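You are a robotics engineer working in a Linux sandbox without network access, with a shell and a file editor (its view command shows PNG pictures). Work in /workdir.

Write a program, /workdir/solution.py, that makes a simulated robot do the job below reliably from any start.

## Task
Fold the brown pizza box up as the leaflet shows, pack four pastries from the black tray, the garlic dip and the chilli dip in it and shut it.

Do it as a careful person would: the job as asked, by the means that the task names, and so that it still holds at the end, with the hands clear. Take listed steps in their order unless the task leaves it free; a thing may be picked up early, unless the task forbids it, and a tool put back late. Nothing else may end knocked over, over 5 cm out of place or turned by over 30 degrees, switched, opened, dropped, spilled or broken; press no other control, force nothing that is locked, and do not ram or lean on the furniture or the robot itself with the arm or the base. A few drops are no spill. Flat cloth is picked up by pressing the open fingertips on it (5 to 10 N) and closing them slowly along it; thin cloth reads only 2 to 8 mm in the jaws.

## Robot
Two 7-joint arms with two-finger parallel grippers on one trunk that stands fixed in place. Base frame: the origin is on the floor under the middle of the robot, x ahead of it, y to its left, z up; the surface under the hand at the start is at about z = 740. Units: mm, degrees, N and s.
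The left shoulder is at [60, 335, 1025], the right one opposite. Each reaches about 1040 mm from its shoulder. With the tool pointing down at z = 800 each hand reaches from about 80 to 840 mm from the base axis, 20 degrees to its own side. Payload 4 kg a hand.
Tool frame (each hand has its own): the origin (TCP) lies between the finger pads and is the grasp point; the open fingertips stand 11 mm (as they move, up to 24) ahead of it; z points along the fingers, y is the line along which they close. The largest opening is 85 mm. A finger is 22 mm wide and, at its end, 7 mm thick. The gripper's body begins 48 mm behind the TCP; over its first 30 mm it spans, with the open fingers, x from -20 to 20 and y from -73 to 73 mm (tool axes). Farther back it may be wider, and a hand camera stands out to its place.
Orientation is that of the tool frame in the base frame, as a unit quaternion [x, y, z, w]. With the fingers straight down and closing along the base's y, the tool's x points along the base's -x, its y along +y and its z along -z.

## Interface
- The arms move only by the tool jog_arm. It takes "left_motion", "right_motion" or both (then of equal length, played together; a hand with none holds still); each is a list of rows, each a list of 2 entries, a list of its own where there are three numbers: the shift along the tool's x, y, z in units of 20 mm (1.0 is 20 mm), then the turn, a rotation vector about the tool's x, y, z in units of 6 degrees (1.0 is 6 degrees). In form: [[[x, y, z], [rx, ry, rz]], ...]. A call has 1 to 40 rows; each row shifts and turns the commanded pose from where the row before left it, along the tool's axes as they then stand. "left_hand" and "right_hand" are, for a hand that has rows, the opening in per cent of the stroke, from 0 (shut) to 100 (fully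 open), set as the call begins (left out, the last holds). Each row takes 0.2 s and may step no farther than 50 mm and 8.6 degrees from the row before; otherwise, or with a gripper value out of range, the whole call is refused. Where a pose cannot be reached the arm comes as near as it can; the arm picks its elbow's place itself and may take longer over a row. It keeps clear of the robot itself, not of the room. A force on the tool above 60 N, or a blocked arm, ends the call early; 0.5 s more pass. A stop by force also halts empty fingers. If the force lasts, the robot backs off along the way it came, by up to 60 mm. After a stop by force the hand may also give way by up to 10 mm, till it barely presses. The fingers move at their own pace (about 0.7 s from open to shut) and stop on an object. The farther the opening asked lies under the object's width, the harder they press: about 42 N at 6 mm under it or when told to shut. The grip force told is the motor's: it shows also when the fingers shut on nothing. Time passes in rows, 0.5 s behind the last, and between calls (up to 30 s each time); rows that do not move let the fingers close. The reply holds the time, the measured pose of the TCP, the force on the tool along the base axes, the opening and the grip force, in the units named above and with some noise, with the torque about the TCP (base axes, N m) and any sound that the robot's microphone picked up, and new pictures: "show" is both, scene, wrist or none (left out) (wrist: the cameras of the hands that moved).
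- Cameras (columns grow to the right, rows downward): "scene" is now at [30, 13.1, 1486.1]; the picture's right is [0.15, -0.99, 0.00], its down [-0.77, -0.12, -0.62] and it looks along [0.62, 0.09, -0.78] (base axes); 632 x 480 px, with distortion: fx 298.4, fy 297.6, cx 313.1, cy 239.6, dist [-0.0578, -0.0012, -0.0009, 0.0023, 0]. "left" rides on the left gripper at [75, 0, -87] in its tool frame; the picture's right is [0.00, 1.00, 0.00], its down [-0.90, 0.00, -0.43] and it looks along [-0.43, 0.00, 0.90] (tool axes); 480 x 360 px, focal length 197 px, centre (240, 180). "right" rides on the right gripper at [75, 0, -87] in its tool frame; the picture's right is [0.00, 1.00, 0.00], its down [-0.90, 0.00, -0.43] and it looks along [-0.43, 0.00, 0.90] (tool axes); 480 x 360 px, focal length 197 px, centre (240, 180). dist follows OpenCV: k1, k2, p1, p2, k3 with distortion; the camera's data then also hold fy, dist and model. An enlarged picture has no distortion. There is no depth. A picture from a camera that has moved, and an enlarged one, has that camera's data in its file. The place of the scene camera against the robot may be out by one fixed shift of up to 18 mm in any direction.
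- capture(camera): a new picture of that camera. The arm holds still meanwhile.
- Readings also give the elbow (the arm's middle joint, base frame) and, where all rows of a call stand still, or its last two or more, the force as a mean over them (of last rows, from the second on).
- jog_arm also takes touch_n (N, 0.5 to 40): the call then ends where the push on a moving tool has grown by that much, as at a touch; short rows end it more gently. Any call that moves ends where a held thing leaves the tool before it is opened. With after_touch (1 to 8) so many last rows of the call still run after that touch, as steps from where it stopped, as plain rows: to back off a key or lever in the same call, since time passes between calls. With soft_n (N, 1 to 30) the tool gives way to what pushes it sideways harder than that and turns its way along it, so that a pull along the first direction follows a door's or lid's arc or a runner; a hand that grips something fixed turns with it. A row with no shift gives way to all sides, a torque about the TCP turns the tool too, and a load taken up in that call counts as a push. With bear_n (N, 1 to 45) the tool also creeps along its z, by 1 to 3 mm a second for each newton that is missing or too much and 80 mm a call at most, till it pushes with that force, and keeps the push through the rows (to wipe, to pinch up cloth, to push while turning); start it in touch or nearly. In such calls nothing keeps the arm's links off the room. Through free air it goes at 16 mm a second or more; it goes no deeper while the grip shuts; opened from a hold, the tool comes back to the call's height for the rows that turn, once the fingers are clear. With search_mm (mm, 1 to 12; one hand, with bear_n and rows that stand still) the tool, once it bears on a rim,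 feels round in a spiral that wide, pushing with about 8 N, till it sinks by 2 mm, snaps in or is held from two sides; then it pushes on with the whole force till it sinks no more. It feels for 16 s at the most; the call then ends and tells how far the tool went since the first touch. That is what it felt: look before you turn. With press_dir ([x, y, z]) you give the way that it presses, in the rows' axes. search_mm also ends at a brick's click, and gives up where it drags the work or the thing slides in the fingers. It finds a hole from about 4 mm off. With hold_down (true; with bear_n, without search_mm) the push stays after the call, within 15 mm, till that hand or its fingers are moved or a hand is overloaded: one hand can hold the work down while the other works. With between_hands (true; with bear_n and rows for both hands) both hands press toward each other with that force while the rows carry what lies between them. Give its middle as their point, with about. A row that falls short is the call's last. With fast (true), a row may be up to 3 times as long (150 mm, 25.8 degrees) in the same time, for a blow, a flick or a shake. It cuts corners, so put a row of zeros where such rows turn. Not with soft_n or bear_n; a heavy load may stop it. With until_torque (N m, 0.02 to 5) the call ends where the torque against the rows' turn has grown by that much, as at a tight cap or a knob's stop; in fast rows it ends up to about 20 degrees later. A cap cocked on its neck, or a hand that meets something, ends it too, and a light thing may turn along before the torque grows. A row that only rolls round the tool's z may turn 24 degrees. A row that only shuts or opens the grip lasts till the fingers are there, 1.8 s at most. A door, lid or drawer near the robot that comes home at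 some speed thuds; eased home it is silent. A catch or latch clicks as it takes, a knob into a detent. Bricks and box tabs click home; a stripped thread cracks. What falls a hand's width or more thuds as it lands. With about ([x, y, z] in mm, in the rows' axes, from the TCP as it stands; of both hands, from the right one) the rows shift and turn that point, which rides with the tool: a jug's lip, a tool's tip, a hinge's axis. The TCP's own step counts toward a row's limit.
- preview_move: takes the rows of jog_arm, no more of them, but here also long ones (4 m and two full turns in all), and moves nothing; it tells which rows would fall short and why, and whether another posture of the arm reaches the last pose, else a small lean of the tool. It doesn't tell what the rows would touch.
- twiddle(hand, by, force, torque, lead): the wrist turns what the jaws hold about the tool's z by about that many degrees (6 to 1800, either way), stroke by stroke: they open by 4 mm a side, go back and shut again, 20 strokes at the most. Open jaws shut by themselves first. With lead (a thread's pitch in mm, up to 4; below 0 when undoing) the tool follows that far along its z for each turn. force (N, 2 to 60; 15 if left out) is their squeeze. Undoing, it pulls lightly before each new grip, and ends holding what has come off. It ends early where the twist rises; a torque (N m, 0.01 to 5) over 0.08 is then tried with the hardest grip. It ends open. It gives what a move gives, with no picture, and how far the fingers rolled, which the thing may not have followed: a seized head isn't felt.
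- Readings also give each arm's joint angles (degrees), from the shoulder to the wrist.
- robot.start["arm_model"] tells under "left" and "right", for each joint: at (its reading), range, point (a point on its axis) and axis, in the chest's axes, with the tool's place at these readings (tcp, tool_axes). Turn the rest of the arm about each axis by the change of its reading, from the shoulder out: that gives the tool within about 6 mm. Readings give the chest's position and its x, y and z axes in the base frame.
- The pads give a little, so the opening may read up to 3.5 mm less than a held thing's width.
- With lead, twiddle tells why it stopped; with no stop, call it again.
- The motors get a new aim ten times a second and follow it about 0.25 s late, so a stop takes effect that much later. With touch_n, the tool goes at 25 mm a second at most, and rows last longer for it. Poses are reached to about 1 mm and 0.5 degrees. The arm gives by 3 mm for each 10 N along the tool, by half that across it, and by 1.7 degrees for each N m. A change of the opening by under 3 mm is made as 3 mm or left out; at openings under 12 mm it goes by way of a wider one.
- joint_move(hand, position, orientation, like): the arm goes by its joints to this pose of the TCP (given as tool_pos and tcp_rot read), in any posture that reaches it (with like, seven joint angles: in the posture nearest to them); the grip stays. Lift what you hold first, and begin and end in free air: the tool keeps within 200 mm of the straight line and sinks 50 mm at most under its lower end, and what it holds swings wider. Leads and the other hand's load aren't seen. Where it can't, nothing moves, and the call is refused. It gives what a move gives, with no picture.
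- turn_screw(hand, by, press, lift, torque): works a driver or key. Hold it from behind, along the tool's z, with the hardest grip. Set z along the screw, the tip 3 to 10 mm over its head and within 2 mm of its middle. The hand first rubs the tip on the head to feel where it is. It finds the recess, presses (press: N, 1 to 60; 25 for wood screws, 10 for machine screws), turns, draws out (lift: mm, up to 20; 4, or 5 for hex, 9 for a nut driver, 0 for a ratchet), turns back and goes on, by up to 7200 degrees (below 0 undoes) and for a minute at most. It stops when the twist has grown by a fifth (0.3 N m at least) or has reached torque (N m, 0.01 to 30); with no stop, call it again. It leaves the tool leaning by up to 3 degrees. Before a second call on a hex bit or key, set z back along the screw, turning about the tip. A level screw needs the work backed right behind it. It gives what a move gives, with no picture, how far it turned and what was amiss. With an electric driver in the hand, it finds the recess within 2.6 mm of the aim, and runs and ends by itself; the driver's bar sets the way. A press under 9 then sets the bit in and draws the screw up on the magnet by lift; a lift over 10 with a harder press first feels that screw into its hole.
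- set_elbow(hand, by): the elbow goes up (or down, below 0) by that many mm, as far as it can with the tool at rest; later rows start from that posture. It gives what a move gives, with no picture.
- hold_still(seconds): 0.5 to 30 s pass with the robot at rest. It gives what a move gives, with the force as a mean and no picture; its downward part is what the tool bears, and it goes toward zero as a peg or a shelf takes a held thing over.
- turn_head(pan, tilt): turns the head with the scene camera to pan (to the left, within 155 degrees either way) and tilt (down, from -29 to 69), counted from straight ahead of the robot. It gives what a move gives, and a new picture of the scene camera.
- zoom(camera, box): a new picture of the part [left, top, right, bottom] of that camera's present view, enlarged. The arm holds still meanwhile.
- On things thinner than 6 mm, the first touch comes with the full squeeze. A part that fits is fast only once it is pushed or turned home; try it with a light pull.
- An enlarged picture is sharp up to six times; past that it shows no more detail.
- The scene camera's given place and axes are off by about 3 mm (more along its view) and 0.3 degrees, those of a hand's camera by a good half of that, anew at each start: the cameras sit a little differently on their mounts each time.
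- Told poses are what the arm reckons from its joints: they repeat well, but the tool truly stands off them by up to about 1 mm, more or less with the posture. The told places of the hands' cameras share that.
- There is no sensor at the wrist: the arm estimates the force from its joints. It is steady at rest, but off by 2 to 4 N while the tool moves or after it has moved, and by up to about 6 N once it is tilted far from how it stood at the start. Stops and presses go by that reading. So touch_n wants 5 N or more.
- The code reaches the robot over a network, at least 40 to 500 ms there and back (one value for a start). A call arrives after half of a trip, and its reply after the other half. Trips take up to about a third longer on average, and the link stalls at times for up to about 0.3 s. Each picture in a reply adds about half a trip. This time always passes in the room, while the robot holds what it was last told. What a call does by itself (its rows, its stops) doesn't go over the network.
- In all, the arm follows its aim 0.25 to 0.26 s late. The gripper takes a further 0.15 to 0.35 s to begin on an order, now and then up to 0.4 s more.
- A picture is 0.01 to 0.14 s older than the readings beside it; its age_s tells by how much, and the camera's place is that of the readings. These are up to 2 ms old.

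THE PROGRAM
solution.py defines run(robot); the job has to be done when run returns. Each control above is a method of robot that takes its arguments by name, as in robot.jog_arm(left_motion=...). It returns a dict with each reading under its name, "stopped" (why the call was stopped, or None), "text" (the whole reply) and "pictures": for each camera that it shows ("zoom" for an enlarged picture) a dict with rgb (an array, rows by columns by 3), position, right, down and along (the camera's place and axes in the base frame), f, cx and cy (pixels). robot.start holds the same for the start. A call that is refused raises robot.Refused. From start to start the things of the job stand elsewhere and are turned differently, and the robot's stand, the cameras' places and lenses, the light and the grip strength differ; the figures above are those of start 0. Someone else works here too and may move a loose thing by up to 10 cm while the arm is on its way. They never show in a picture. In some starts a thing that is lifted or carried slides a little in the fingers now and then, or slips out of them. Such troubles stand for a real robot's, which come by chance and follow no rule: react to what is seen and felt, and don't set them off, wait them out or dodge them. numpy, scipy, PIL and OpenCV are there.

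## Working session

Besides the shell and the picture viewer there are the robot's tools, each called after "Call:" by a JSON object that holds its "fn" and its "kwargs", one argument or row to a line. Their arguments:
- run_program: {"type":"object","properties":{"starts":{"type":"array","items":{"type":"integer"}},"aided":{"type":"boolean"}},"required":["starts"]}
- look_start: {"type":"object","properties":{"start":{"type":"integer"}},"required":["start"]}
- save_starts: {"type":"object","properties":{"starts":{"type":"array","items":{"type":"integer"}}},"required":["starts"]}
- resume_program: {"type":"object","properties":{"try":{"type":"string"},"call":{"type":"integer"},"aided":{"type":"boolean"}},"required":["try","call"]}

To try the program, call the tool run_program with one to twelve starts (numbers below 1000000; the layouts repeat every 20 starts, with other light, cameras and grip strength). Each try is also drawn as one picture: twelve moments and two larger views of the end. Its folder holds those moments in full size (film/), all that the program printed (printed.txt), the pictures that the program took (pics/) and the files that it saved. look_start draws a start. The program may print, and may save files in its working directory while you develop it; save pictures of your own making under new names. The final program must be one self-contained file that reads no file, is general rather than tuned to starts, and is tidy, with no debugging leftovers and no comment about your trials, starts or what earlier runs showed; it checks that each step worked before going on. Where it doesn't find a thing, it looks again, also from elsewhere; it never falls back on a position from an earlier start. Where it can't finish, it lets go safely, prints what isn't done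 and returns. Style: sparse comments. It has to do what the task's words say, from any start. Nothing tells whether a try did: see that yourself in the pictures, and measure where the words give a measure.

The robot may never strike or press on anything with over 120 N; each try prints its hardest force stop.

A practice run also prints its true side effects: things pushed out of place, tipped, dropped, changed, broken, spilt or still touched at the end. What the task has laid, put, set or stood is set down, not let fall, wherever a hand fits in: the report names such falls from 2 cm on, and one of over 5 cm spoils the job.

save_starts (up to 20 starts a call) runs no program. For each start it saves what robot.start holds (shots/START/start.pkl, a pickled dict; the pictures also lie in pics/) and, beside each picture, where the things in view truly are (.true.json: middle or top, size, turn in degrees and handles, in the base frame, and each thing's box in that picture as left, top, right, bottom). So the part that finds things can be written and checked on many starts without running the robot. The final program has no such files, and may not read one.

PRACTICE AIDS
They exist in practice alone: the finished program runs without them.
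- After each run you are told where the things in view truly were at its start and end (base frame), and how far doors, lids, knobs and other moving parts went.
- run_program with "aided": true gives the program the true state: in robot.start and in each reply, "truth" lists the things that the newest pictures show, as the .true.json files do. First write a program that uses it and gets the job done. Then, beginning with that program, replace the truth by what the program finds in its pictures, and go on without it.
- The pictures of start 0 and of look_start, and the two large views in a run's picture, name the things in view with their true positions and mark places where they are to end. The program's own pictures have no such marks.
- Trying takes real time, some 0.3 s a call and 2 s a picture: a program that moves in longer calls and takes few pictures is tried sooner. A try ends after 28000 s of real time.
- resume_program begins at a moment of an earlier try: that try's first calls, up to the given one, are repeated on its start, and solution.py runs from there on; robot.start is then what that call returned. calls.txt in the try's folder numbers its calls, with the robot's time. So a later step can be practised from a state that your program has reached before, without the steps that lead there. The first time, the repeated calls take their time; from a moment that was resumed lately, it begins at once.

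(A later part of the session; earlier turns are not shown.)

```bash
cd /workdir; cat src/d_job.py
```

```text
ALL = list(PANELS)
OUTLINE = np.vstack([EDGES[name][0] for name in ALL])
# What must be clear of other things while the walls are folded, and while the lid is: card and fingers.
WALLS_ROOM = np.vstack([OUTLINE, dotted(V(-55, 202, 0), V(-25, 202, 0)), dotted(V(165, -130, 0), V(165, 130, 0))])
LID_ROOM = np.vstack([OUTLINE[OUTLINE[:, 1] < -135], dotted(V(-20, -365, 0), V(20, -365, 0)),
                      dotted(V(-105, 110, 0), V(105, 110, 0)), dotted(V(170, -270, 0), V(170, 90, 0))])
LEANS = sorted(range(-24, 25, 2), key=abs)
WIDTHS = {'pastry': 36, 'garlic dip': 44, 'chilli dip': 44}
# Kind, x, y and the hand's azimuth in the box.
SLOTS = (('pastry', -54, -32, 0), ('pastry', 50, 28, 90), ('pastry', 0, 28, 90), ('pastry', -50, 28, 90),
         ('garlic dip', 50, -44, 90), ('chilli dip', 2, -44, 0))


class Leaf:
    """A panel that a closed hand pushes round its crease from outside."""

    def __init__(self, box, crease, out, size, height=0):
        self.box, self.crease, self.out, self.size = box, V(*crease, CARD / 2 + height), V(*out, 0), size

    def along(self, angle):
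        return self.out * cos(angle) + Z * sin(angle)

    def inward(self, angle):
        return self.box.vec(*self.along(angle + 90))

    def finger(self, angle, azimuth, lean, depth=14):
        """The pose at which the fingers touch the panel at this angle, reaching `depth` past its edge."""
        R = orient(azimuth, *lean)

        def half(direction):
            return 11 * abs(R[:, 0] @ direction) + 7 * abs(R[:, 1] @ direction)
        face = max(angle, heading(-V(R[:, 2] @ self.out, R[2, 2])))
        normal = self.along(face + 90)
        edge = self.crease + self.size * self.along(angle) - CARD / 2 * self.along(angle + 90) - half(normal) * normal
        if angle < 90:
            depth = min(depth, (edge[2] - half(Z) - 3) / sin(face))
        return self.box.pose(edge - depth * self.along(face), azimuth, lean)


def fingers(thing, azimuth, opening):
    """Points on the table that open fingers cover round a thing."""
    points = V(*itertools.product((-11, 0, 11), [side * (opening / 2 + more) for side in (1, -1) for more in (0, 9)], [0]))
    return thing[:2] + (points @ rot(Z, azimuth).T)[:, :2]


def gap(points, things):
    """The least distance from these points to any of these things."""
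    least = np.inf
    for kind, thing in things:
        core, radius = ((23, 8), 10) if kind == 'pastry' else ((0, 0), 22)
        beyond = abs((points - thing[:2]) @ rot(Z, thing[2])[:2, :2]) - core
        least = min(least, norm(np.maximum(beyond, 0)).min() - radius)
    return least


class Job:
    def __init__(self, robot):
        self.arms = Arms(robot)
        self.head = self.fix = self.view = self.box = self.edge = self.room = None
        self.angles, self.overfold, self.packed = {}, {}, []
        self.retry = self.last_try = False

    @property
    def hands(self):
        """The hand by the front wall and the hand by the lid."""
        return HANDS[::self.box.front]

    def angle(self, name):
        return self.angles.get(name, 0)

    def scene(self, point, half):
        size = V(1, .75) * min(310, self.head.f * half / ((point - self.head.eye) @ self.head.axes[2]))
        middle = np.clip(self.head.project(point), size, V(*self.head.rgb.shape[1::-1]) - size)
        window = np.r_[middle - size, middle + size].astype(int).tolist()
        return View(self.arms.call('zoom', camera='scene', box=window)['pictures']['zoom'], self.fix)

    def park(self):
        for hand in sorted(HANDS, key=lambda hand: -SIDE[hand] * self.arms.aim[hand][1]):
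            self.arms.swing(hand, V(330, 520 * SIDE[hand], 1080, 0, 0, 0))

    def aside(self):
        """Takes both hands out of the camera's way."""
        ways, height = {}, TABLE + max(130, corners(self.angles, ALL)[:, 2].max() + 55)
        for hand, y in zip(self.hands, (210, -400 if self.angle('inner') else -250)):
            aim = self.arms.aim[hand]
            ways[hand] = [shift(aim, max(0, height - aim[2]) * Z),
                          np.r_[self.box.point(0, y)[:2], height, aim[3], 0, 10 * SIDE[hand]]]
        self.arms.go(ways)

    def survey(self):
        """Finds the blank, the table's edge and the things round it, and sets the scene camera by the hands' cameras."""
        arms, self.fix = self.arms, None
        self.park()
        self.head = View(arms.call('turn_head', pan=0, tilt=55)['pictures']['scene'])
        for half, reach, turn in ((430, 180, 45), (600, 320, 90)):
            view = self.scene(V(480, -20, TABLE), half)
            seen, score, _ = max((fit(view, Frame(480, 0, 0, front), {}, ALL, reach, turn) for front in (1, -1)),
                                 key=lambda found: found[1])
            if score > .45:
                break
        middle = seen.point(0, -70)
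        seen, _, lift = fit(self.scene(middle, 320), seen, {}, ALL, 12, 3, depth=True)
        table, close = self.scene(V(520, 0, TABLE), 760), []
        for turned in (self.edge_hands(seen)):
            arms.go({hand: [V(min(middle[0], 560), middle[1] + 130 * SIDE[hand], 1050,
                              -180 * SIDE[hand] * (hand == turned), 0, 0)] for hand in HANDS}, widths=dict.fromkeys(HANDS, 85))
            for hand in HANDS:
                left = 15 if (hand == 'left') == (hand == turned) else 145
                view = View(arms.call('zoom', camera=hand, box=[left, 0, left + 320, 240])['pictures']['zoom'])
                found = fit(view, seen, {}, ALL, 30, 1.5)[0]
                close.append(np.r_[found.centre[:2], found.yaw])
        close = np.array(close)
        if norm(close[:, :2] - close[:, :2].mean(0)).max() > 8:
            raise Trouble('the cameras disagree on where the blank lies')
        self.box = Frame(*close.mean(0), seen.front)
        turn = rot(Z, self.box.yaw - seen.yaw)
        self.fix = turn, self.box.centre - turn @ (seen.centre + lift * Z)
        table.correct(self.fix)
        self.edge = table_edge(table)
        self.room = Room(table, self.edge)

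    @staticmethod
    def edge_hands(box):
        """The hand that tips the blank over the table's edge, and the hand that folds the far side."""
        return HANDS[::1 if box.centre[1] < 40 else -1]

    def locate(self, unsure=()):
        """Finds the box again, by the panels whose angles are known; tells how far it has moved."""
        names = [name for name in ALL if not any(name in family(other) for other in unsure)]
        for reach, turn in ((110, 15), (200, 45)):
            self.view = self.scene(self.box.point(0, -70), reach + 200)
            near = fit(self.view, self.box, self.angles, names, 16, 3)
            far = fit(self.view, self.box, self.angles, names, reach, turn)
            box, score, _ = far if far[1] > 1.2 * near[1] else near
            moved = norm(box.centre - self.box.centre) + 2 * abs(box.yaw - self.box.yaw)
            if score > (.18 if moved < 25 else .32):
                self.box = box
                return moved
        raise Trouble('the box was not found')

    def measure(self, names, ranges):
        self.angles = gauge(self.view, self.box, self.angles, ranges, names)

    def measure_panel(self, name):
        """A low panel shows by its outline, an upright one by its cut edge."""
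        low = gauge(self.view, self.box, self.angles, {name: np.arange(0, 53, 2.)}, family(name))
        high = gauge(self.view, self.box, self.angles, {name: np.arange(50, 116.)}, [name], crest)
        for ear in family(name)[1:]:
            high = gauge(self.view, self.box, high, {ear: np.arange(-60, 120, 2.)}, [ear], crest)
        low_fit, high_fit = (match(self.view, self.box, angles, family(name)) for angles in (low, high))
        self.angles = high if high_fit > .7 * low_fit else low

    def measure_lid(self):
        """Finds out whether the box stands on its floor or lies on its lid, and how far the back wall is up."""
        start, known, found = self.box, self.angles, []
        for tipped, unsure in ((0, ['back']), (1, ['front', 'far side', 'near side'])):
            self.box, self.angles = start, {**known, 'floor': tipped * known['back']}
            with contextlib.suppress(Trouble):
                self.locate(unsure)
                trials = [{**known, 'floor': tipped * back, 'back': back} for back in np.arange(0, 66, .75)]
                angles = max(trials, key=lambda trial: match(self.view, self.box, trial, ALL))
                found.append((match(self.view, self.box, angles, ALL), self.box, angles))
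        if not found:
            raise Trouble('the box was not found')
        _, self.box, self.angles = max(found, key=lambda entry: entry[0])

    def demand(self, name, wanted, needed):
        """Checks a crease; one that sprang back too far is folded further the next time."""
        angle = self.angle(name)
        if angle < (needed if self.last_try else wanted):
            if angle > needed - 20:
                self.overfold[name] = min(14, self.overfold.get(name, 0) + (wanted + 3 - angle) / .6)
            raise Trouble(f'the {name} stands at {angle:.0f} degrees')

    def hover(self, hand, make, width=None, unsure=()):
        """Keeps the hand at the pose make(box) until the box is seen to lie still."""
        for _ in range(3):
            self.arms.move(hand, make(self.box), width=width)
            if self.locate(unsure) < 8:
                return
        raise Trouble('the box keeps moving')

    def hold(self, hand, box, spot, azimuth, lean, force=28, width=85):
        """Presses the card on the table with open fingers."""
        tool = box.pose((*spot, CARD), azimuth, lean, (0, 0, tips(width)))
        self.arms.move(hand, shift(tool, 90 * Z), width=width)
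        self.arms.move(hand, shift(tool, 8 * Z))
        self.arms.move(hand, self.arms.pressing(hand, tool, -force * Z), step=5)
        return tool

    def unhold(self, hand, tool, height=100):
        self.arms.move(hand, tool, shift(tool, 3 * Z), *[shift(tool, z * Z) for z in (6, 20, height)],
                       width=min(85, self.arms.width(hand) + 4))

    def pinch(self, hand, make, opening, least, most, unsure=()):
        self.hover(hand, lambda box: drawn_back(make(box), 70), opening, unsure)
        tool = make(self.box)
        self.arms.move(hand, tool, step=25)
        self.arms.grip(hand, 0, 4)
        self.arms.taken_at[hand] = tool[2]
        if not least < self.arms.width(hand) < most:
            raise Trouble('the wall is not between the fingers')

    def push_over(self, hand, leaf, azimuth, lean, start, end, forces, seconds, back):
        """Folds a panel well past where it is to stay, lets the crease set and eases off."""
        arms = self.arms
        arms.move(hand, *[arms.pressing(hand, leaf.finger(angle, azimuth, lean),
                                        np.interp(angle, (start, 130, max(end, 131)), forces) * leaf.inward(angle))
                          for angle in np.linspace(start, end, 16)], step=10)
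        arms.wait(seconds)
        way = [leaf.finger(angle, azimuth, lean) for angle in np.linspace(end - 10, back, 7)]
        arms.move(hand, *way, shift(way[-1], 20 * Z), shift(way[-1], 80 * Z), step=30)

    def bend(self, hand, name, leaf, azimuth, lean, end, forces, seconds, back):
        """Comes down outside a panel that already stands up a little, and folds it."""
        start = max(20, self.angle(name) - 15)
        outside = shift(leaf.finger(start, azimuth, lean), 12 * leaf.box.vec(*leaf.out))
        self.arms.move(hand, shift(outside, 75 * Z), outside, width=0)
        self.push_over(hand, leaf, azimuth, lean, start, end + self.overfold.get(name, 0), forces, seconds, back)

    def free_place(self, start, outline, xs, yaw=0):
        """The frame with the most room for this outline that the box can slide to."""
        def worth(frame):
            between = start.moved(*(frame.centre - start.centre)[:2] / 2, (frame.yaw - start.yaw) / 2)
            return (min(20, self.room.clearance(frame.place(outline))) - .03 * abs(frame.centre[1] - start.centre[1])
                    + .5 * min(5, self.room.clearance(between.place(outline))) - .04 * abs(frame.centre[0] - 480))
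        return max((Frame(x, start.centre[1] + y, yaw, start.front) for x in xs for y in span(130, 4)), key=worth)

    def work_place(self, outline):
        return self.free_place(self.box, outline, self.edge + 152 + np.arange(0, 160, 6))

    def slide_to_edge(self):
        """Drags the flat blank with both hands until its near side overhangs the table."""
        arms, holder, gap = self.arms, self.edge_hands(self.box)[0], self.edge - PLATE
        x, slack = 153 + max(self.edge - 115, PLATE + .17 * gap), np.clip(.11 * gap, 3.5, 7)

        def finger(hand, frame, height=0):
            point = frame.point(45, 165 if hand == self.hands[0] else -290, CARD + height)
            return pose(point, SIDE[holder] * (90 if hand == holder else 180))

        def hover(frame, *heights):
            return {hand: [finger(hand, frame, height) for height in heights] for hand in HANDS}

        def press(frames, force):
            return {hand: [arms.pressing(hand, finger(hand, frame), force) for frame in frames] for hand in HANDS}
        for _ in range(8):
            arms.go(hover(self.box, 35), widths=dict.fromkeys(HANDS, 0))
            if self.locate() > 12:
                continue
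            start, way = self.box, [self.box]
            for share in (.35, .7, 1):
                way.append(self.free_place(way[-1], OUTLINE, [x + (1 - share) * (start.centre[0] - x)],
                                           (1 - share) * start.yaw))
            off = way[-1].centre - start.centre
            if abs(off[0]) < slack and abs(off[1]) < 14 and abs(start.yaw) < .3 * slack:
                return arms.go(hover(start, 100))
            way = [start.moved(*1.1 * (frame.centre - start.centre)[:2], 1.1 * (frame.yaw - start.yaw)) for frame in way[1:]]
            arms.go(hover(start, 6))
            arms.go(press([start], -9 * Z), step=4)
            arms.go(press(way, -9 * Z + 3 * unit(off)), step=9)
            arms.go(hover(way[-1], 3, 20), step=8)
            self.box = start.moved(*off[:2], -start.yaw)
        raise Trouble("the blank does not slide to the table's edge")

    def far_side(self):
        """Rocks the blank on the table's edge, so that a finger fits under its far side, and folds that."""
        arms, flat = self.arms, self.angle('far side') < 12
        if flat:
            self.slide_to_edge()
        holder, folder = self.edge_hands(self.box)
        mirror, lever = SIDE[holder], min(30, self.edge - PLATE - 17)

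        def side():
            return Leaf(self.box.facing(mirror), (101.5, -30), (1, 0), 51)

        def rocker(lean):
            edge = V(self.edge, self.box.centre[1] + 35 * mirror, TABLE)
            return pose(edge + rot(Y, min(lean, 0)) @ V(95.5 - lever, 0, CARD), 90 * mirror, (lean, 4 * mirror),
                        (11, 49.5 * mirror, tips(85)))
< truncated lines 282-528 >
...nd, 24)
        arms.move(hand, drawn_back(arms.aim[hand], 120), step=25)

    def stand_up(self):
        if self.retry:
            self.aside()
            self.measure_lid()
        if self.angle('floor'):
            self.tip(self.take_front(), 0)
        if self.angle('floor'):
            raise Trouble('the box still lies on its lid')

    def lay_on_lid(self):
        """Starts the creases of the wings and the flap, and tips the box so that the table backs the lid."""
        self.stand_up()
        jaws = self.take_front()
        self.measure(family('back'), {'back': self.angle('back') + span(6, .75)})
        for name, azimuth, reach in (('far wing', 0, 80), ('near wing', 180, 80), ('flap', 180, 56)):
            if self.angle(name) < 15:
                self.start_crease(name, azimuth, reach)
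        self.arms.move(self.hands[1], np.r_[self.box.point(0, -430, 230), self.arms.aim[self.hands[1]][3], 0, 0])
        self.tip(jaws, self.angle('back') - 2)
        if not self.angle('floor'):
            raise Trouble('the box does not lie on its lid')

    def lid_panel(self, name):
        """Folds a wing or the flap while the other hand presses the lid on the table."""
        arms, (sx, sy, _) = self.arms, PANELS[name][1]
        holder, folder = self.hands[::-1 if sx < 0 else 1]
        if sx:
            spot, y = ((0, -175), -245) if sx > 0 else ((10, -270), -202)
            crease, azimuth, leans = (97 * sx, y), 90 + 90 * sx, [(k * sx, -20 * sx) for k in (12, 9, 6, 3)]
            fold, limits = (158, (3, 8, 9), 8, 60), (88, 78)
        else:
            # The flap stays short of square: pressing on the front wall, it keeps the lid shut.
            spot, crease, azimuth, leans = (0, -190), (0, -286), 90, [(0, -42)]
            fold, limits = (102, (7, 9, 10), 1, 40), (46, 35)

        def leaf():
            return Leaf(self.box, crease, (sx, sy), 42)
        if self.retry:
            self.aside()
            self.measure_lid()
        if self.angle(name) < 15 or not self.angle('floor'):
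            self.lay_on_lid()
        lean = easiest(folder, leans, lambda lean: [shift(leaf().finger(25, azimuth, lean), 12 * sx * X)])
        slant = (0, -10 if sx < 0 else 15)
        arms.go({holder: [self.box.pose((*spot, 175), 90, slant)], folder: [shift(leaf().finger(25, azimuth, lean), 165 * Z)]},
                widths={holder: 85, folder: 0})
        self.locate(['front', name])
        held = self.hold(holder, self.box, spot, 90, slant, 28)
        self.bend(folder, name, leaf(), azimuth, lean, *fold)
        self.unhold(holder, held)
        self.aside()
        self.locate(['front', name])
        self.measure_panel(name)
        self.demand(name, *limits)

    def outside(self, kind, view, xs, ys):
        """The things of this kind in the picture that are not packed yet."""
        return [thing for thing in find(kind, view, xs, ys) if thing[0] > self.edge
                and all(norm(thing[:2] - self.box.point(*slot[1:3])[:2]) > 20 for slot in self.packed)]

    def seek(self, kind):
        """Looks for the next thing on its usual side, then on the other, then with the arms out of the way."""
        usual = 1 if kind == 'pastry' else -1
        for look, side in enumerate((usual, -usual, usual, -usual)):
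            if look == 2:
                self.park()
            middle = V(self.edge + 250, 340 * side, TABLE)
            things = self.outside(kind, self.scene(middle, 370), middle[0] + span(270, 1.5), middle[1] + span(370, 1.5))
            if things:
                distances = norm(V(*things)[:, :2] - self.box.centre[:2])
                return things[(distances + 1000 * (distances < 150)).argmin()]
        raise Trouble(f'no {kind} was found')

    def wrist_view(self, hand):
        return View(self.arms.read['pictures'][hand])

    @staticmethod
    def jaws(hand, kind, thing, azimuth, height=8):
        """The pose that grips a thing, leaning if the arm needs that."""
        towards = unit(V(60, 335 * SIDE[hand]) - thing[:2])

        def leaning(lean):
            return pose((*thing[:2], TABLE + height + 30 * sin(abs(lean))), azimuth, lean * towards, (0, 0, tips(WIDTHS[kind])))
        return leaning(easiest(hand, LEANS, lambda lean: [leaning(lean), shift(leaning(lean), 50 * Z)]))

    def grip_lightly(self, hand, tool, opening, width):
        self.arms.move(hand, shift(tool, 45 * Z), width=opening)
        self.arms.move(hand, shift(tool, 30 * Z), tool, step=10)
        for under in (3, 6, 9):
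            self.arms.grip(hand, width - under, 2)
            if self.arms.squeeze(hand) > 1:
                self.arms.taken_at[hand] = tool[2]
                return
        raise Trouble('nothing is between the fingers')

    def set_down(self, hand, tool, opening):
        self.arms.move(hand, shift(tool, 30 * Z), shift(tool, 8 * Z), step=14)
        self.arms.taken_at.pop(hand)
        self.arms.move(hand, shift(tool, 3 * Z), tool)
        self.arms.grip(hand, opening)
        self.arms.move(hand, shift(tool, 25 * Z), step=20)

    def take(self, hand, kind, thing, azimuth):
        """Grips a thing clear of its neighbours, and gives where it lay and the pose of the grip."""
        arms, width = self.arms, WIDTHS[kind]

        def natural(turn):
            return turn - 180 * SIDE[hand] * (turn * SIDE[hand] > 125)
        for _ in range(5):
            turn = natural(azimuth + (wrap(thing[2] - azimuth, 180) if kind == 'pastry' else 0))
            self.travel(hand, shift(self.jaws(hand, kind, thing, turn), rot(Z, turn) @ V(-18, 0, 50)),
                        width=width + 18, show='wrist')
            view, xs, ys = self.wrist_view(hand), thing[0] + span(130, 1.), thing[1] + span(130, 1.)
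            seen = self.outside(kind, view, xs, ys)
            if not seen:
                raise Trouble(f'the {kind} is not where it was seen')
            before, thing = thing, min(seen, key=lambda other: norm(other[:2] - thing[:2]))
            if norm(thing[:2] - before[:2]) > 12:
                continue
            others = [(name, other) for name in WIDTHS for other in find(name, view, xs, ys)
                      if norm(other[:2] - thing[:2]) > 20]
            turns = [wrap(thing[2] - azimuth, 180)] if kind == 'pastry' else sorted(range(-75, 91, 15), key=abs)
            grips = [(natural(azimuth + turn), width + more) for turn in turns for more in (18, 12, 7)]
            turn, opening = max(grips, key=lambda grip: min(4, gap(fingers(thing, *grip), others)))
            if gap(fingers(thing, turn, opening), others) < 1 and kind == 'pastry':
                thing = self.make_room(hand, thing, turn, others)
                continue
            tool = self.jaws(hand, kind, thing, turn, self.over_rim(fingers(thing, turn, opening)))
            self.grip_lightly(hand, tool, opening, width)
            return thing, tool
        raise Trouble(f'the {kind} cannot be gripped')

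    def over_rim(self, points):
        """The height of fingertips at these places that keeps them off a tray's rim."""
        return 13 if (abs(self.room.clearance(points[:, None]) + 5) < 11).any() else 8

    def make_room(self, hand, pastry, azimuth, others):
        """Takes a pastry by its ends and lays it on the tray further from its neighbour."""
        def worth(offset):
            moved = pastry + np.r_[offset, 0]
            body = np.vstack([fingers(moved, azimuth, 16), fingers(moved, azimuth + 90, 46)])
            return (min(6, gap(np.vstack([body, fingers(moved, azimuth, 48), fingers(moved, azimuth + 90, 74)]), others))
                    - max(0, 12 + self.room.clearance(body[:, None]).max()) - .03 * norm(offset))
        offset = max(V(*itertools.product(span(90, 3), repeat=2)), key=worth)
        across = min((azimuth - 90, azimuth + 90), key=lambda turn: abs(turn + 35 * SIDE[hand]))
        tool = self.jaws(hand, 'pastry', pastry, across, self.over_rim(fingers(pastry, across, 80)))
        tool[2] -= tips(WIDTHS['pastry']) - tips(66)
        self.grip_lightly(hand, tool, 80, 66)
        self.arms.rise(hand, 30, step=12)
        self.set_down(hand, shift(tool, np.r_[offset, 0]), 76)
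        return pastry + np.r_[offset, 0]

    def travel(self, hand, tool, **options):
        """Goes to a pose over the box's walls, and over its raised lid where that is in the way."""
        lid, marks = corners(self.angles, family('lid')), np.linspace(self.arms.aim[hand], tool, 13)
        places = self.box.local(marks[:, :3])
        by_lid = (abs(places[:, 0]) < 210) & (places[:, 1] < -60) & (places[:, 1] > lid[:, 1].min() - 110)
        by_walls = (abs(places[:, :2]) < (190, 170)).all(1)
        floor = TABLE + np.where(by_lid, lid[:, 2].max() + 42, np.where(by_walls, 92, 0))
        floor = np.max([floor, np.r_[floor[1:], 0], np.r_[0, floor[:-1]]], 0)
        marks[:, 2] = np.maximum(marks[:, 2], floor)
        self.arms.move(hand, *marks, tool, **options)

    def filled(self, slot, view):
        spot = self.box.point(*slot[1:3])
        return any(norm(seen[:2] - spot[:2]) < 16
                   for seen in find(slot[0], view, spot[0] + span(70, 1.), spot[1] + span(70, 1.)))

    def pack(self, slot):
        kind, x, y, azimuth = slot
        arms = self.arms
        if self.retry:
            self.aside()
            self.locate(['back'])
            if self.filled(slot, self.view):
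                return self.packed.append(slot)
        thing = self.seek(kind)
        hand = HANDS[int(thing[1] < self.box.centre[1] - 80 * self.box.front)]
        other = HANDS[hand == 'left']
        if abs(arms.aim[other][1] - self.box.centre[1]) < 250:
            self.travel(other, np.r_[self.box.centre + V(0, 400 * SIDE[other], 150), arms.aim[other][3], 0, 0])
        thing, tool = self.take(hand, kind, thing, self.box.yaw + self.box.front * azimuth)

        def over_slot(box):
            target = box.yaw + box.front * azimuth
            turn = target - tool[3] + (wrap(tool[3] - thing[2], 180) if kind == 'pastry' else 0)
            offset = rot(Z, turn) @ (tool[:3] - V(*thing[:2], TABLE + 1))
            return np.r_[box.point(x, y) + offset, tool[3] + turn, rot(Z, turn)[:2, :2] @ tool[4:]]
        arms.rise(hand, 36, step=12)
        self.travel(hand, shift(over_slot(self.box), 66 * Z), step=35)
        self.hover(hand, lambda box: shift(over_slot(box), 66 * Z), unsure=['back'])
        place = over_slot(self.box)
        if arms.squeeze(hand) < .5:
            raise Trouble(f'the {kind} has slipped out')
        arms.move(hand, shift(place, 60 * Z))
        self.set_down(hand, place, WIDTHS[kind] + 7)
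        arms.move(hand, shift(place, 70 * Z), show='wrist')
        if not self.filled(slot, self.wrist_view(hand)):
            raise Trouble(f'the {kind} is not in its place in the box')
        self.packed.append(slot)

    def shut(self):
        """One hand closes the lid and backs the box; the other stops the box in front, then tucks the flap in."""
        arms, (front, back) = self.arms, self.hands

        def jaws(y, z, lean):
            return self.box.pose((0, y, z), 0, (0, -lean), (0, -42.5, tips(85)))

        def pushing(angle):
            radius, off = np.interp(angle, (0, 30, 63), (75, 70, 60)), np.interp(angle, (0, 42), (6, 1.3))
            return jaws(-81.5 + radius * sin(angle) - off * cos(angle), 52.3 + radius * cos(angle) + off * sin(angle), 48)

        def embracing(angle):
            lean = 90 - angle + np.degrees(np.arcsin((1.3 + 34.3 * sin(angle) - 2 * cos(angle)) / 85))
            return jaws(-83.5 + 85 * cos(lean), 18 + 85 * sin(lean), lean)

        def nail(y, z, lean=18):
            return self.box.pose((0, y, z), 90, (0, lean), (-11, 0, tips(0)))
        self.travel(back, np.r_[self.box.point(0, -400, 160), self.box.yaw, 0, 0], width=85)
        self.travel(front, nail(109, 115, 30), width=0)
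        self.locate(['back'])
        self.measure(family('back'), {'back': np.arange(15, 72, 1.5), 'lid': np.arange(0, 70 if self.retry else 9, 3.)})
        R, t = folded(self.angles)['lid']
        _, end_y, end_z = R @ V(0, -285.5, 0) + t
        low = min(end_z - 28, 127)
        arms.move(back, jaws(end_y - 90, low + 20, 48))
        arms.move(front, nail(109, 115, 30), nail(99, 35, 30))
        arms.move(front, nail(84, 35, 30), step=6)
        arms.move(back, jaws(end_y - 40, low, 48))
        arms.move(back, jaws(end_y + 10, low, 48), jaws(max(end_y + 10, -181), 127, 48), step=12)
        arms.move(back, *[pushing(angle) for angle in np.linspace(0, 56, 8)], embracing(63), embracing(67), step=12)
        arms.move(front, nail(112, 45, 30), nail(118, 105, 25), step=12)
        arms.move(front, nail(95, 105), nail(75, 92), nail(58, 84), step=6)
        arms.go({front: [nail(59, 73), nail(61, 62)], back: [embracing(74), embracing(82)]}, step=4, turn=2)
        arms.move(back, embracing(86), step=4, turn=2)
        arms.move(front, nail(85, 66), step=5)
        arms.move(front, nail(120, 130))
        arms.move(back, embracing(90), arms.pressing(back, embracing(90), -10 * Z), step=3, turn=2)
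        arms.move(back, shift(embracing(90), self.box.vec(0, -6, 6)), shift(embracing(90), self.box.vec(0, -20, 30)), step=5)
        arms.rise(back, 80)
        self.angles.update({'back': 90, 'lid': 90, 'flap': 88, 'far back ear': 90, 'near back ear': 90})
        self.aside()
        self.locate(['lid'])
        self.measure(family('lid'), {'lid': np.arange(10, 100.)})
        self.demand('lid', 86, 86)

    def steps(self):
        return [('find the blank', self.survey), ('fold the far side', self.far_side), ('fold the near side', self.near_side),
                ('fold the ears', self.ears), ('fold the front wall', self.front_wall), ('lock the tabs', self.lock_front),
                ('raise the back wall', self.back_wall), ('crease the lid', self.lay_on_lid),
                *[(f'fold the {name}', functools.partial(self.lid_panel, name)) for name in ('near wing', 'far wing', 'flap')],
                ('stand the box up', self.stand_up),
                *[(f'pack a {slot[0]}', functools.partial(self.pack, slot)) for slot in SLOTS], ('shut the lid', self.shut)]

    def attempt(self, step, tries=3):
        """Does a step, again if need be; gives what went wrong in the end, or None."""
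        for number in range(tries):
            self.retry, self.last_try = number > 0, number == tries - 1
            try:
                return step()
            except (Trouble, self.arms.robot.Refused) as trouble:
                problem = str(trouble)
                self.arms.let_go()
        return problem


def run(robot):
    job = Job(robot)
    steps = job.steps()
    for done, (name, step) in enumerate(steps):
        problem = job.attempt(step)
        if problem:
            print(f"Could not {name}: {problem}. Not done: {'; '.join(name for name, _ in steps[done:])}.")
            return
    print('The box is folded, packed and shut.')
```

```bash
cd /workdir; sed -n 280,530p src/d_job.py
```

```text
            return pose(edge + rot(Y, min(lean, 0)) @ V(95.5 - lever, 0, CARD), 90 * mirror, (lean, 4 * mirror),
                        (11, 49.5 * mirror, tips(85)))
        lean = easiest(folder, [(26, -k) for k in range(14, 40, 2)],
                       lambda lean: [shift(side().finger(35, 180, lean), 30 * X)])
        held, under = rocker(4), side().finger(36, 180, lean, 22)
        if flat:
            arms.go({holder: [shift(rocker(-16), 70 * Z), shift(rocker(-16), 14 * Z)],
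                     folder: [shift(under, V(24, 0, 90))]}, widths={holder: 85, folder: 0})
            arms.move(holder, arms.pressing(holder, rocker(-16), -8 * Z), step=2.5)
            arms.move(folder, shift(under, 24 * X))
            arms.move(folder, under, step=6)
            if arms.force(folder) > 9:
                raise Trouble('the finger does not get under the far side')
            stages = ((-13, 14, 37, 0), (-10, 26, 38, 4), (-5, 34, 41, 7), (0, 36, 43, 8), (4, 36, 45, 8))
            arms.go({holder: [arms.pressing(holder, rocker(tilt), -load * Z) for tilt, load, _, _ in stages],
                     folder: [arms.pressing(folder, side().finger(angle, 180, lean, 20), push * side().inward(50))
                              for _, _, angle, push in stages]}, step=3, turn=1.5)
            self.locate(['far side'])
            self.push_over(folder, side(), 180, lean, 48, 150, (7, 6, 24), 8, 75)
        else:
            arms.move(holder, shift(held, 90 * Z), shift(held, 8 * Z), width=85)
            arms.move(holder, arms.pressing(holder, held, -36 * Z), step=5)
            self.bend(folder, 'far side', side(), 180, lean, 150, (3, 6, 24), 8, 75)
        self.unhold(holder, held)
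        self.aside()
        self.locate(['far side'])
        self.measure_panel('far side')
        self.demand('far side', 83, 76)

    def lift_near_side(self):
        """Carries the blank back onto the table by its far side, and tilts it while the near side is held flat."""
        arms, (front, back) = self.arms, self.hands

        def jaws(box, tilt=0, lean=0, height=0):
            corner = V(-101.5 + 203 * cos(tilt), 40, 203 * sin(tilt) + height)
            return box.pose(corner + 22 * V(sin(lean), 0, cos(lean)), 90, (lean, 18))
        goal = self.work_place(WALLS_ROOM)
        arms.go({front: [shift(jaws(self.box), 90 * Z)], back: [goal.pose((-60, -200, 140), 180, (0, -10))]},
                widths={front: 50, back: 85})
        self.pinch(front, lambda box: shift(jaws(box), 2 * X), 50, 1, 8)
        arms.move(front, jaws(self.box, height=2), jaws(goal, height=2), jaws(goal), step=12, turn=3)
        self.box = goal
        self.locate()
        box, slip = self.box, jaws(goal) - jaws(self.box)
        held = self.hold(back, box, (-122, -35), 180, (0, -2), 25)
        arc = [jaws(box, tilt, -.35 * tilt) + slip for tilt in np.linspace(0, 46, 9)]
        arms.move(front, *arc[1:], step=14)
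        arms.wait(6)
        self.unhold(back, held, 60)
        arms.move(back, shift(held, box.vec(-10, -40, 110)))
        arms.move(front, *arc[-2::-1], step=14)
        arms.release(front, 50)
        arms.rise(front, 80)
        self.angles['near side'] = 24

    def near_side(self):
        if self.angle('near side') < 14:
            self.lift_near_side()
        holder, folder = HANDS[::1 if self.box.centre[1] > 0 else -1]

        def side():
            return Leaf(self.box.facing(SIDE[holder]), (-101.5, -45), (-1, 0), 51)
        lean = easiest(folder, [(-12, -k) for k in (15, 10, 5)], lambda lean: [shift(side().finger(20, 0, lean), -12 * X)])
        self.aside()
        self.arms.go({holder: [side().box.pose((15, 25, 110), 0, (3, 2))], folder: [shift(side().finger(20, 0, lean), 100 * Z)]})
        self.locate(['near side'])
        held = self.hold(holder, side().box, (15, 25), 0, (3, 2))
        self.bend(folder, 'near side', side(), 0, lean, 149, (1, 5, 24), 8, 75)
        self.unhold(holder, held)
        self.aside()
        self.locate(['near side'])
        self.measure_panel('near side')
        self.demand('near side', 83, 76)

    def fold_ear(self, hand, name, sx, sy, end):
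        def finger(angle, lean=0):
            along, ahead = V(-sx * sin(angle), sy * cos(angle), 0), V(-sx * cos(angle), -sy * sin(angle), 0)
            half = 11 * abs(ahead[0]) + 8 * abs(ahead[1])
            return self.box.pose(V(104 * sx, 79 * sy, np.interp(angle, (55, 100), (18, 26))) + 35 * along - (half + CARD / 2) * ahead, 0, (lean, 3 * sy))
        start, end = min(self.angle(name), 70) - 32, end + self.overfold.get(name, 0)
        lean = easiest(hand, LEANS, lambda lean: [finger(start, lean), finger(0, lean), shift(finger(start, lean), 55 * Z)])
        self.arms.move(hand, shift(finger(start, lean), 55 * Z), finger(start, lean), width=0)
        self.arms.move(hand, *[finger(angle, lean) for angle in np.linspace(start + 12, end, 15)], step=12)
        self.arms.wait(4)
        way = [finger(angle, lean) for angle in np.linspace(end - 15, 50, 6)]
        self.arms.move(hand, *way, shift(way[-1], 20 * Z), shift(way[-1], 55 * Z), step=30)

    def ears(self):
        # The front ears stay short of square, so that the front wall guides them in.
        ends = (('front', 1, 124, 58), ('back', -1, 150, 70))
        for (end, sy, reach, wanted), (folder, holder) in zip(ends, (self.hands, self.hands[::-1])):
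            todo = [(f'{where} {end} ear', sx) for where, sx in (('far', 1), ('near', -1))
                    if self.angle(f'{where} {end} ear') < wanted]
            if todo:
                self.arms.go({folder: [self.box.pose((40, 130 * sy, 100), 0, (0, 8 * sy))],
                              holder: [self.box.pose((0, -140 * sy, 100), 90, (0, -8 * sy))]}, widths={folder: 0, holder: 85})
                self.locate()
                held = self.hold(holder, self.box, (0, -140 * sy), 90, (0, -8 * sy), 20)
                for name, sx in todo:
                    self.fold_ear(folder, name, sx, sy, reach)
                    self.angles[name] = .57 * reach
                self.unhold(holder, held)
        self.aside()
        self.locate([name for name in ALL if 'ear' in name.split()])
        for side in ('far side', 'near side'):
            self.measure_panel(side)
        for (end, _, _, wanted), where in itertools.product(ends, ('far', 'near')):
            self.demand(f'{where} {end} ear', wanted, 45)

    def front_wall(self):
        """Raises the front wall and rolls its rim and inner wall over the ears."""
        arms, (front, back) = self.arms, self.hands

        def chain():
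            return Leaf(self.box, (-40, 81.5), (0, 1), 107)

        def wall(box):
            return box.pose((-102, 10, 24), -90, (0, -12))

        def jaws(y, z, lean=0):
            return self.box.pose((0, y, z), 0, (0, lean), (0, 22.5, tips(38)))
        arms.go({front: [shift(chain().finger(16, -90, (0, 48), 22), self.box.vec(0, 25, 100))],
                 back: [shift(wall(self.box), 90 * Z)]}, widths={front: 0, back: 55})
        self.pinch(back, wall, 55, 1, 8)
        under = chain().finger(16, -90, (0, 48), 22)
        arms.move(back, shift(wall(self.box), self.box.vec(7, 0, 60)), step=12)
        arms.move(front, shift(under, self.box.vec(0, 22, 100)), shift(under, self.box.vec(0, 22, 12)))
        arms.move(front, shift(under, self.box.vec(0, 4, 7)), under, step=8)
        arms.move(back, shift(wall(self.box), self.box.vec(2, 0, 12)), step=8)
        arms.release(back, 45)
        arms.rise(back, 70)
        held = self.hold(back, self.box, (0, -30), -90, (0, -13), 26)
        self.locate(['front'])
        arms.move(front, *[arms.pressing(front, chain().finger(angle, np.interp(angle, (30, 80), (-90, 0)),
                                                               (0, np.interp(angle, (15, 88), (48, 12)))), 3 * chain().inward(angle))
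                           for angle in np.linspace(18, 88, 10)], step=12)
        arms.move(front, jaws(108, 95, 8))
        arms.grip(front, 38)
        arms.move(front, jaws(88, 95, 8), step=8)
        roll = ((70, 93, 6, -5, -2), (54, 83, 3, -4, -4), (45, 68, 0, -1, -6), (43, 54, 0, 0, -8), (43, 38, 0, 3, -7),
                (43, 14, 0, 5, -4), (43, 8, 0, 5, -2))
        arms.move(front, *[arms.pressing(front, jaws(y, z, lean), self.box.vec(0, fy, fz)) for y, z, lean, fy, fz in roll], step=5)
        self.unhold(back, held)
        arms.clicks = 0
        for _ in range(5):
            arms.grip(front, 0, 6)
            width = arms.width(front)
            if width < 14:
                break
            arms.grip(front, width + 4)
        arms.grip(front, 45)
        arms.rise(front, 80, step=25)
        if not 5 < width < 14:
            raise Trouble('the inner wall does not close')
        self.angles.update({'front': 90, 'rim': 88, 'inner': 92, 'far side': 90, 'near side': 90,
                            'far front ear': 90, 'near front ear': 90})

    def lock_front(self):
        """Presses the rim until the inner wall's tabs click into the floor."""
        arms, (front, back) = self.arms, self.hands
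        arms.go({front: [self.box.pose((-50, 90, 100), 0)], back: [self.box.pose((0, -240, 130), 0, (0, -4))]}, widths={front: 0})
        self.locate(['rim'])
        for x in (-50, 50):
            tool = self.box.pose((x, 78, 53), 0)
            arms.move(front, shift(tool, 25 * Z), shift(tool, 5 * Z))
            arms.move(front, arms.pressing(front, tool, -22 * Z), step=3)
            arms.move(front, shift(tool, 25 * Z), step=10)
        arms.rise(front, 30)
        if not arms.clicks and not self.last_try:
            raise Trouble('the tabs have not clicked')

    def take_front(self):
        """Pinches the front wall of the standing or tipped box. Gives the grip's pose for any tip about the back crease."""
        arms, hand = self.arms, self.hands[0]

        def jaws(box, lean, tip=0):
            turn = box.axes @ rot(X, tip) @ box.axes.T
            point = box.point(0, -81.5) + turn @ box.vec(0, 159.5, 16)
            R = turn @ orient(box.yaw, *box.vec(lean, 0)[:2])
            return posed(point - tips(0) * R[:, 2], R, box.yaw)
        lean = easiest(hand, LEANS, lambda lean: [jaws(self.box, lean), drawn_back(jaws(self.box, lean, 42), 70)])
        self.pinch(hand, lambda box: jaws(box, lean, self.angle('floor')), 40, 5, 14, ['back'] * (not self.angle('floor')))
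        goal = self.work_place(LID_ROOM)
        if not self.angle('floor') and norm(goal.centre - self.box.centre) + 3 * abs(self.box.yaw) > 18:
            arms.move(hand, shift(jaws(self.box, lean), Z), shift(jaws(goal, lean), Z), jaws(goal, lean), step=12, turn=3)
            self.box = goal
            self.locate(['back'])
            return functools.partial(jaws, goal, lean)
        return functools.partial(jaws, self.box, lean)

    def tip(self, jaws, angle):
        """Turns the pinched box about its back crease, and lets go."""
        arms, hand = self.arms, self.hands[0]
        arms.move(hand, *map(jaws, np.linspace(self.angle('floor'), angle, 8)[1:]), step=9)
        self.angles['floor'] = angle
        arms.release(hand, 40)
        arms.move(hand, drawn_back(arms.aim[hand], 80), step=25)
        self.aside()
        self.measure_lid()

    def back_wall(self):
        """Raises the back wall by the lid's end, then presses it home against the ears."""
        arms, (front, back), lean = self.arms, self.hands, (0, -46)
        arms.go({front: [self.box.pose((0, 78, 100), 0)], back: [self.box.pose((0, -380, 130), 90, lean)]},
                widths={front: 40, back: 0})
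        level, box = self.take_front()(), self.box
        chain, wall = Leaf(box, (0, -81.5), (0, -1), 247), Leaf(box, (0, -81.5), (0, -1), 51)
        under = chain.finger(7, 90, lean, 22)
        arms.move(front, level + np.r_[box.vec(0, 2.3, .5), 0, box.vec(0, 8)[:2]], step=5, turn=2)
        arms.move(back, shift(under, box.vec(0, -25, 100)), shift(under, box.vec(0, -25, 3)))
        arms.move(back, under, step=8)
        arms.move(front, arms.pressing(front, level, -5 * Z), step=5, turn=2)
        sweep = [chain.finger(angle, np.interp(angle, (30, 80), (90, 0)), lean, 26) for angle in np.linspace(9, 84, 13)]
        slide = [chain.finger(angle, 0, lean, depth) for angle, depth in ((85, 110), (86, 205))]
        arms.move(back, *sweep, *slide, step=16)
        arms.go({front: [arms.pressing(front, level, box.vec(0, -14, -5))],
                 back: [arms.pressing(back, wall.finger(90, 0, lean, 10), box.vec(0, 16))]}, step=3)
        arms.wait(5)
        arms.go({front: [level], back: [slide[-1]]}, step=4)
        arms.move(back, *slide[::-1], *sweep[:4:-1], shift(sweep[5], box.vec(0, -50, 50)), step=25)
        arms.release(front, 40)
        arms.rise(front, 70)
        self.angles['back'] = 40
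        self.aside()
        self.measure_lid()
        self.demand('back', 30, 20)

    def start_crease(self, name, azimuth, reach):
        """Pinches a flat panel of the raised lid from the lid's end, and turns it about its crease."""
        arms, hand, sx = self.arms, self.hands[1], PANELS[name][1][0]
        spot = V(121 * sx, -243 if sx else -301, CARD / 2)

        def jaws(skew, angle=0):
            R, t = folded({**self.angles, name: angle})[name]
            x, z = (self.box.axes @ R @ rot(Z, skew) @ axis for axis in (X * cos(azimuth), Y))
            return posed(self.box.place(R @ spot + t) - tips(0) * z, np.c_[x, np.cross(z, x), z],
                         self.box.yaw + self.box.front * azimuth)
        skew = easiest(hand, LEANS[:13], lambda skew: [jaws(skew), drawn_back(jaws(skew), 120), jaws(skew, reach)])
        arms.move(hand, drawn_back(jaws(skew), 120), drawn_back(jaws(skew), 50), width=36)
        arms.move(hand, jaws(skew), step=14)
        arms.grip(hand, 0, 4)
        if not 1 < arms.width(hand) < 8:
            arms.grip(hand, 36)
            raise Trouble(f'the {name} is not between the fingers')
        arms.move(hand, *[jaws(skew, angle) for angle in np.linspace(0, reach, 9)[1:]], turn=6)
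        self.angles[name] = .55 * reach
        arms.wait(3)
        arms.move(hand, *[jaws(skew, angle) for angle in np.linspace(reach, .55 * reach, 5)[1:]])
        arms.grip(hand, 24)
        arms.move(hand, drawn_back(arms.aim[hand], 120), step=25)
```

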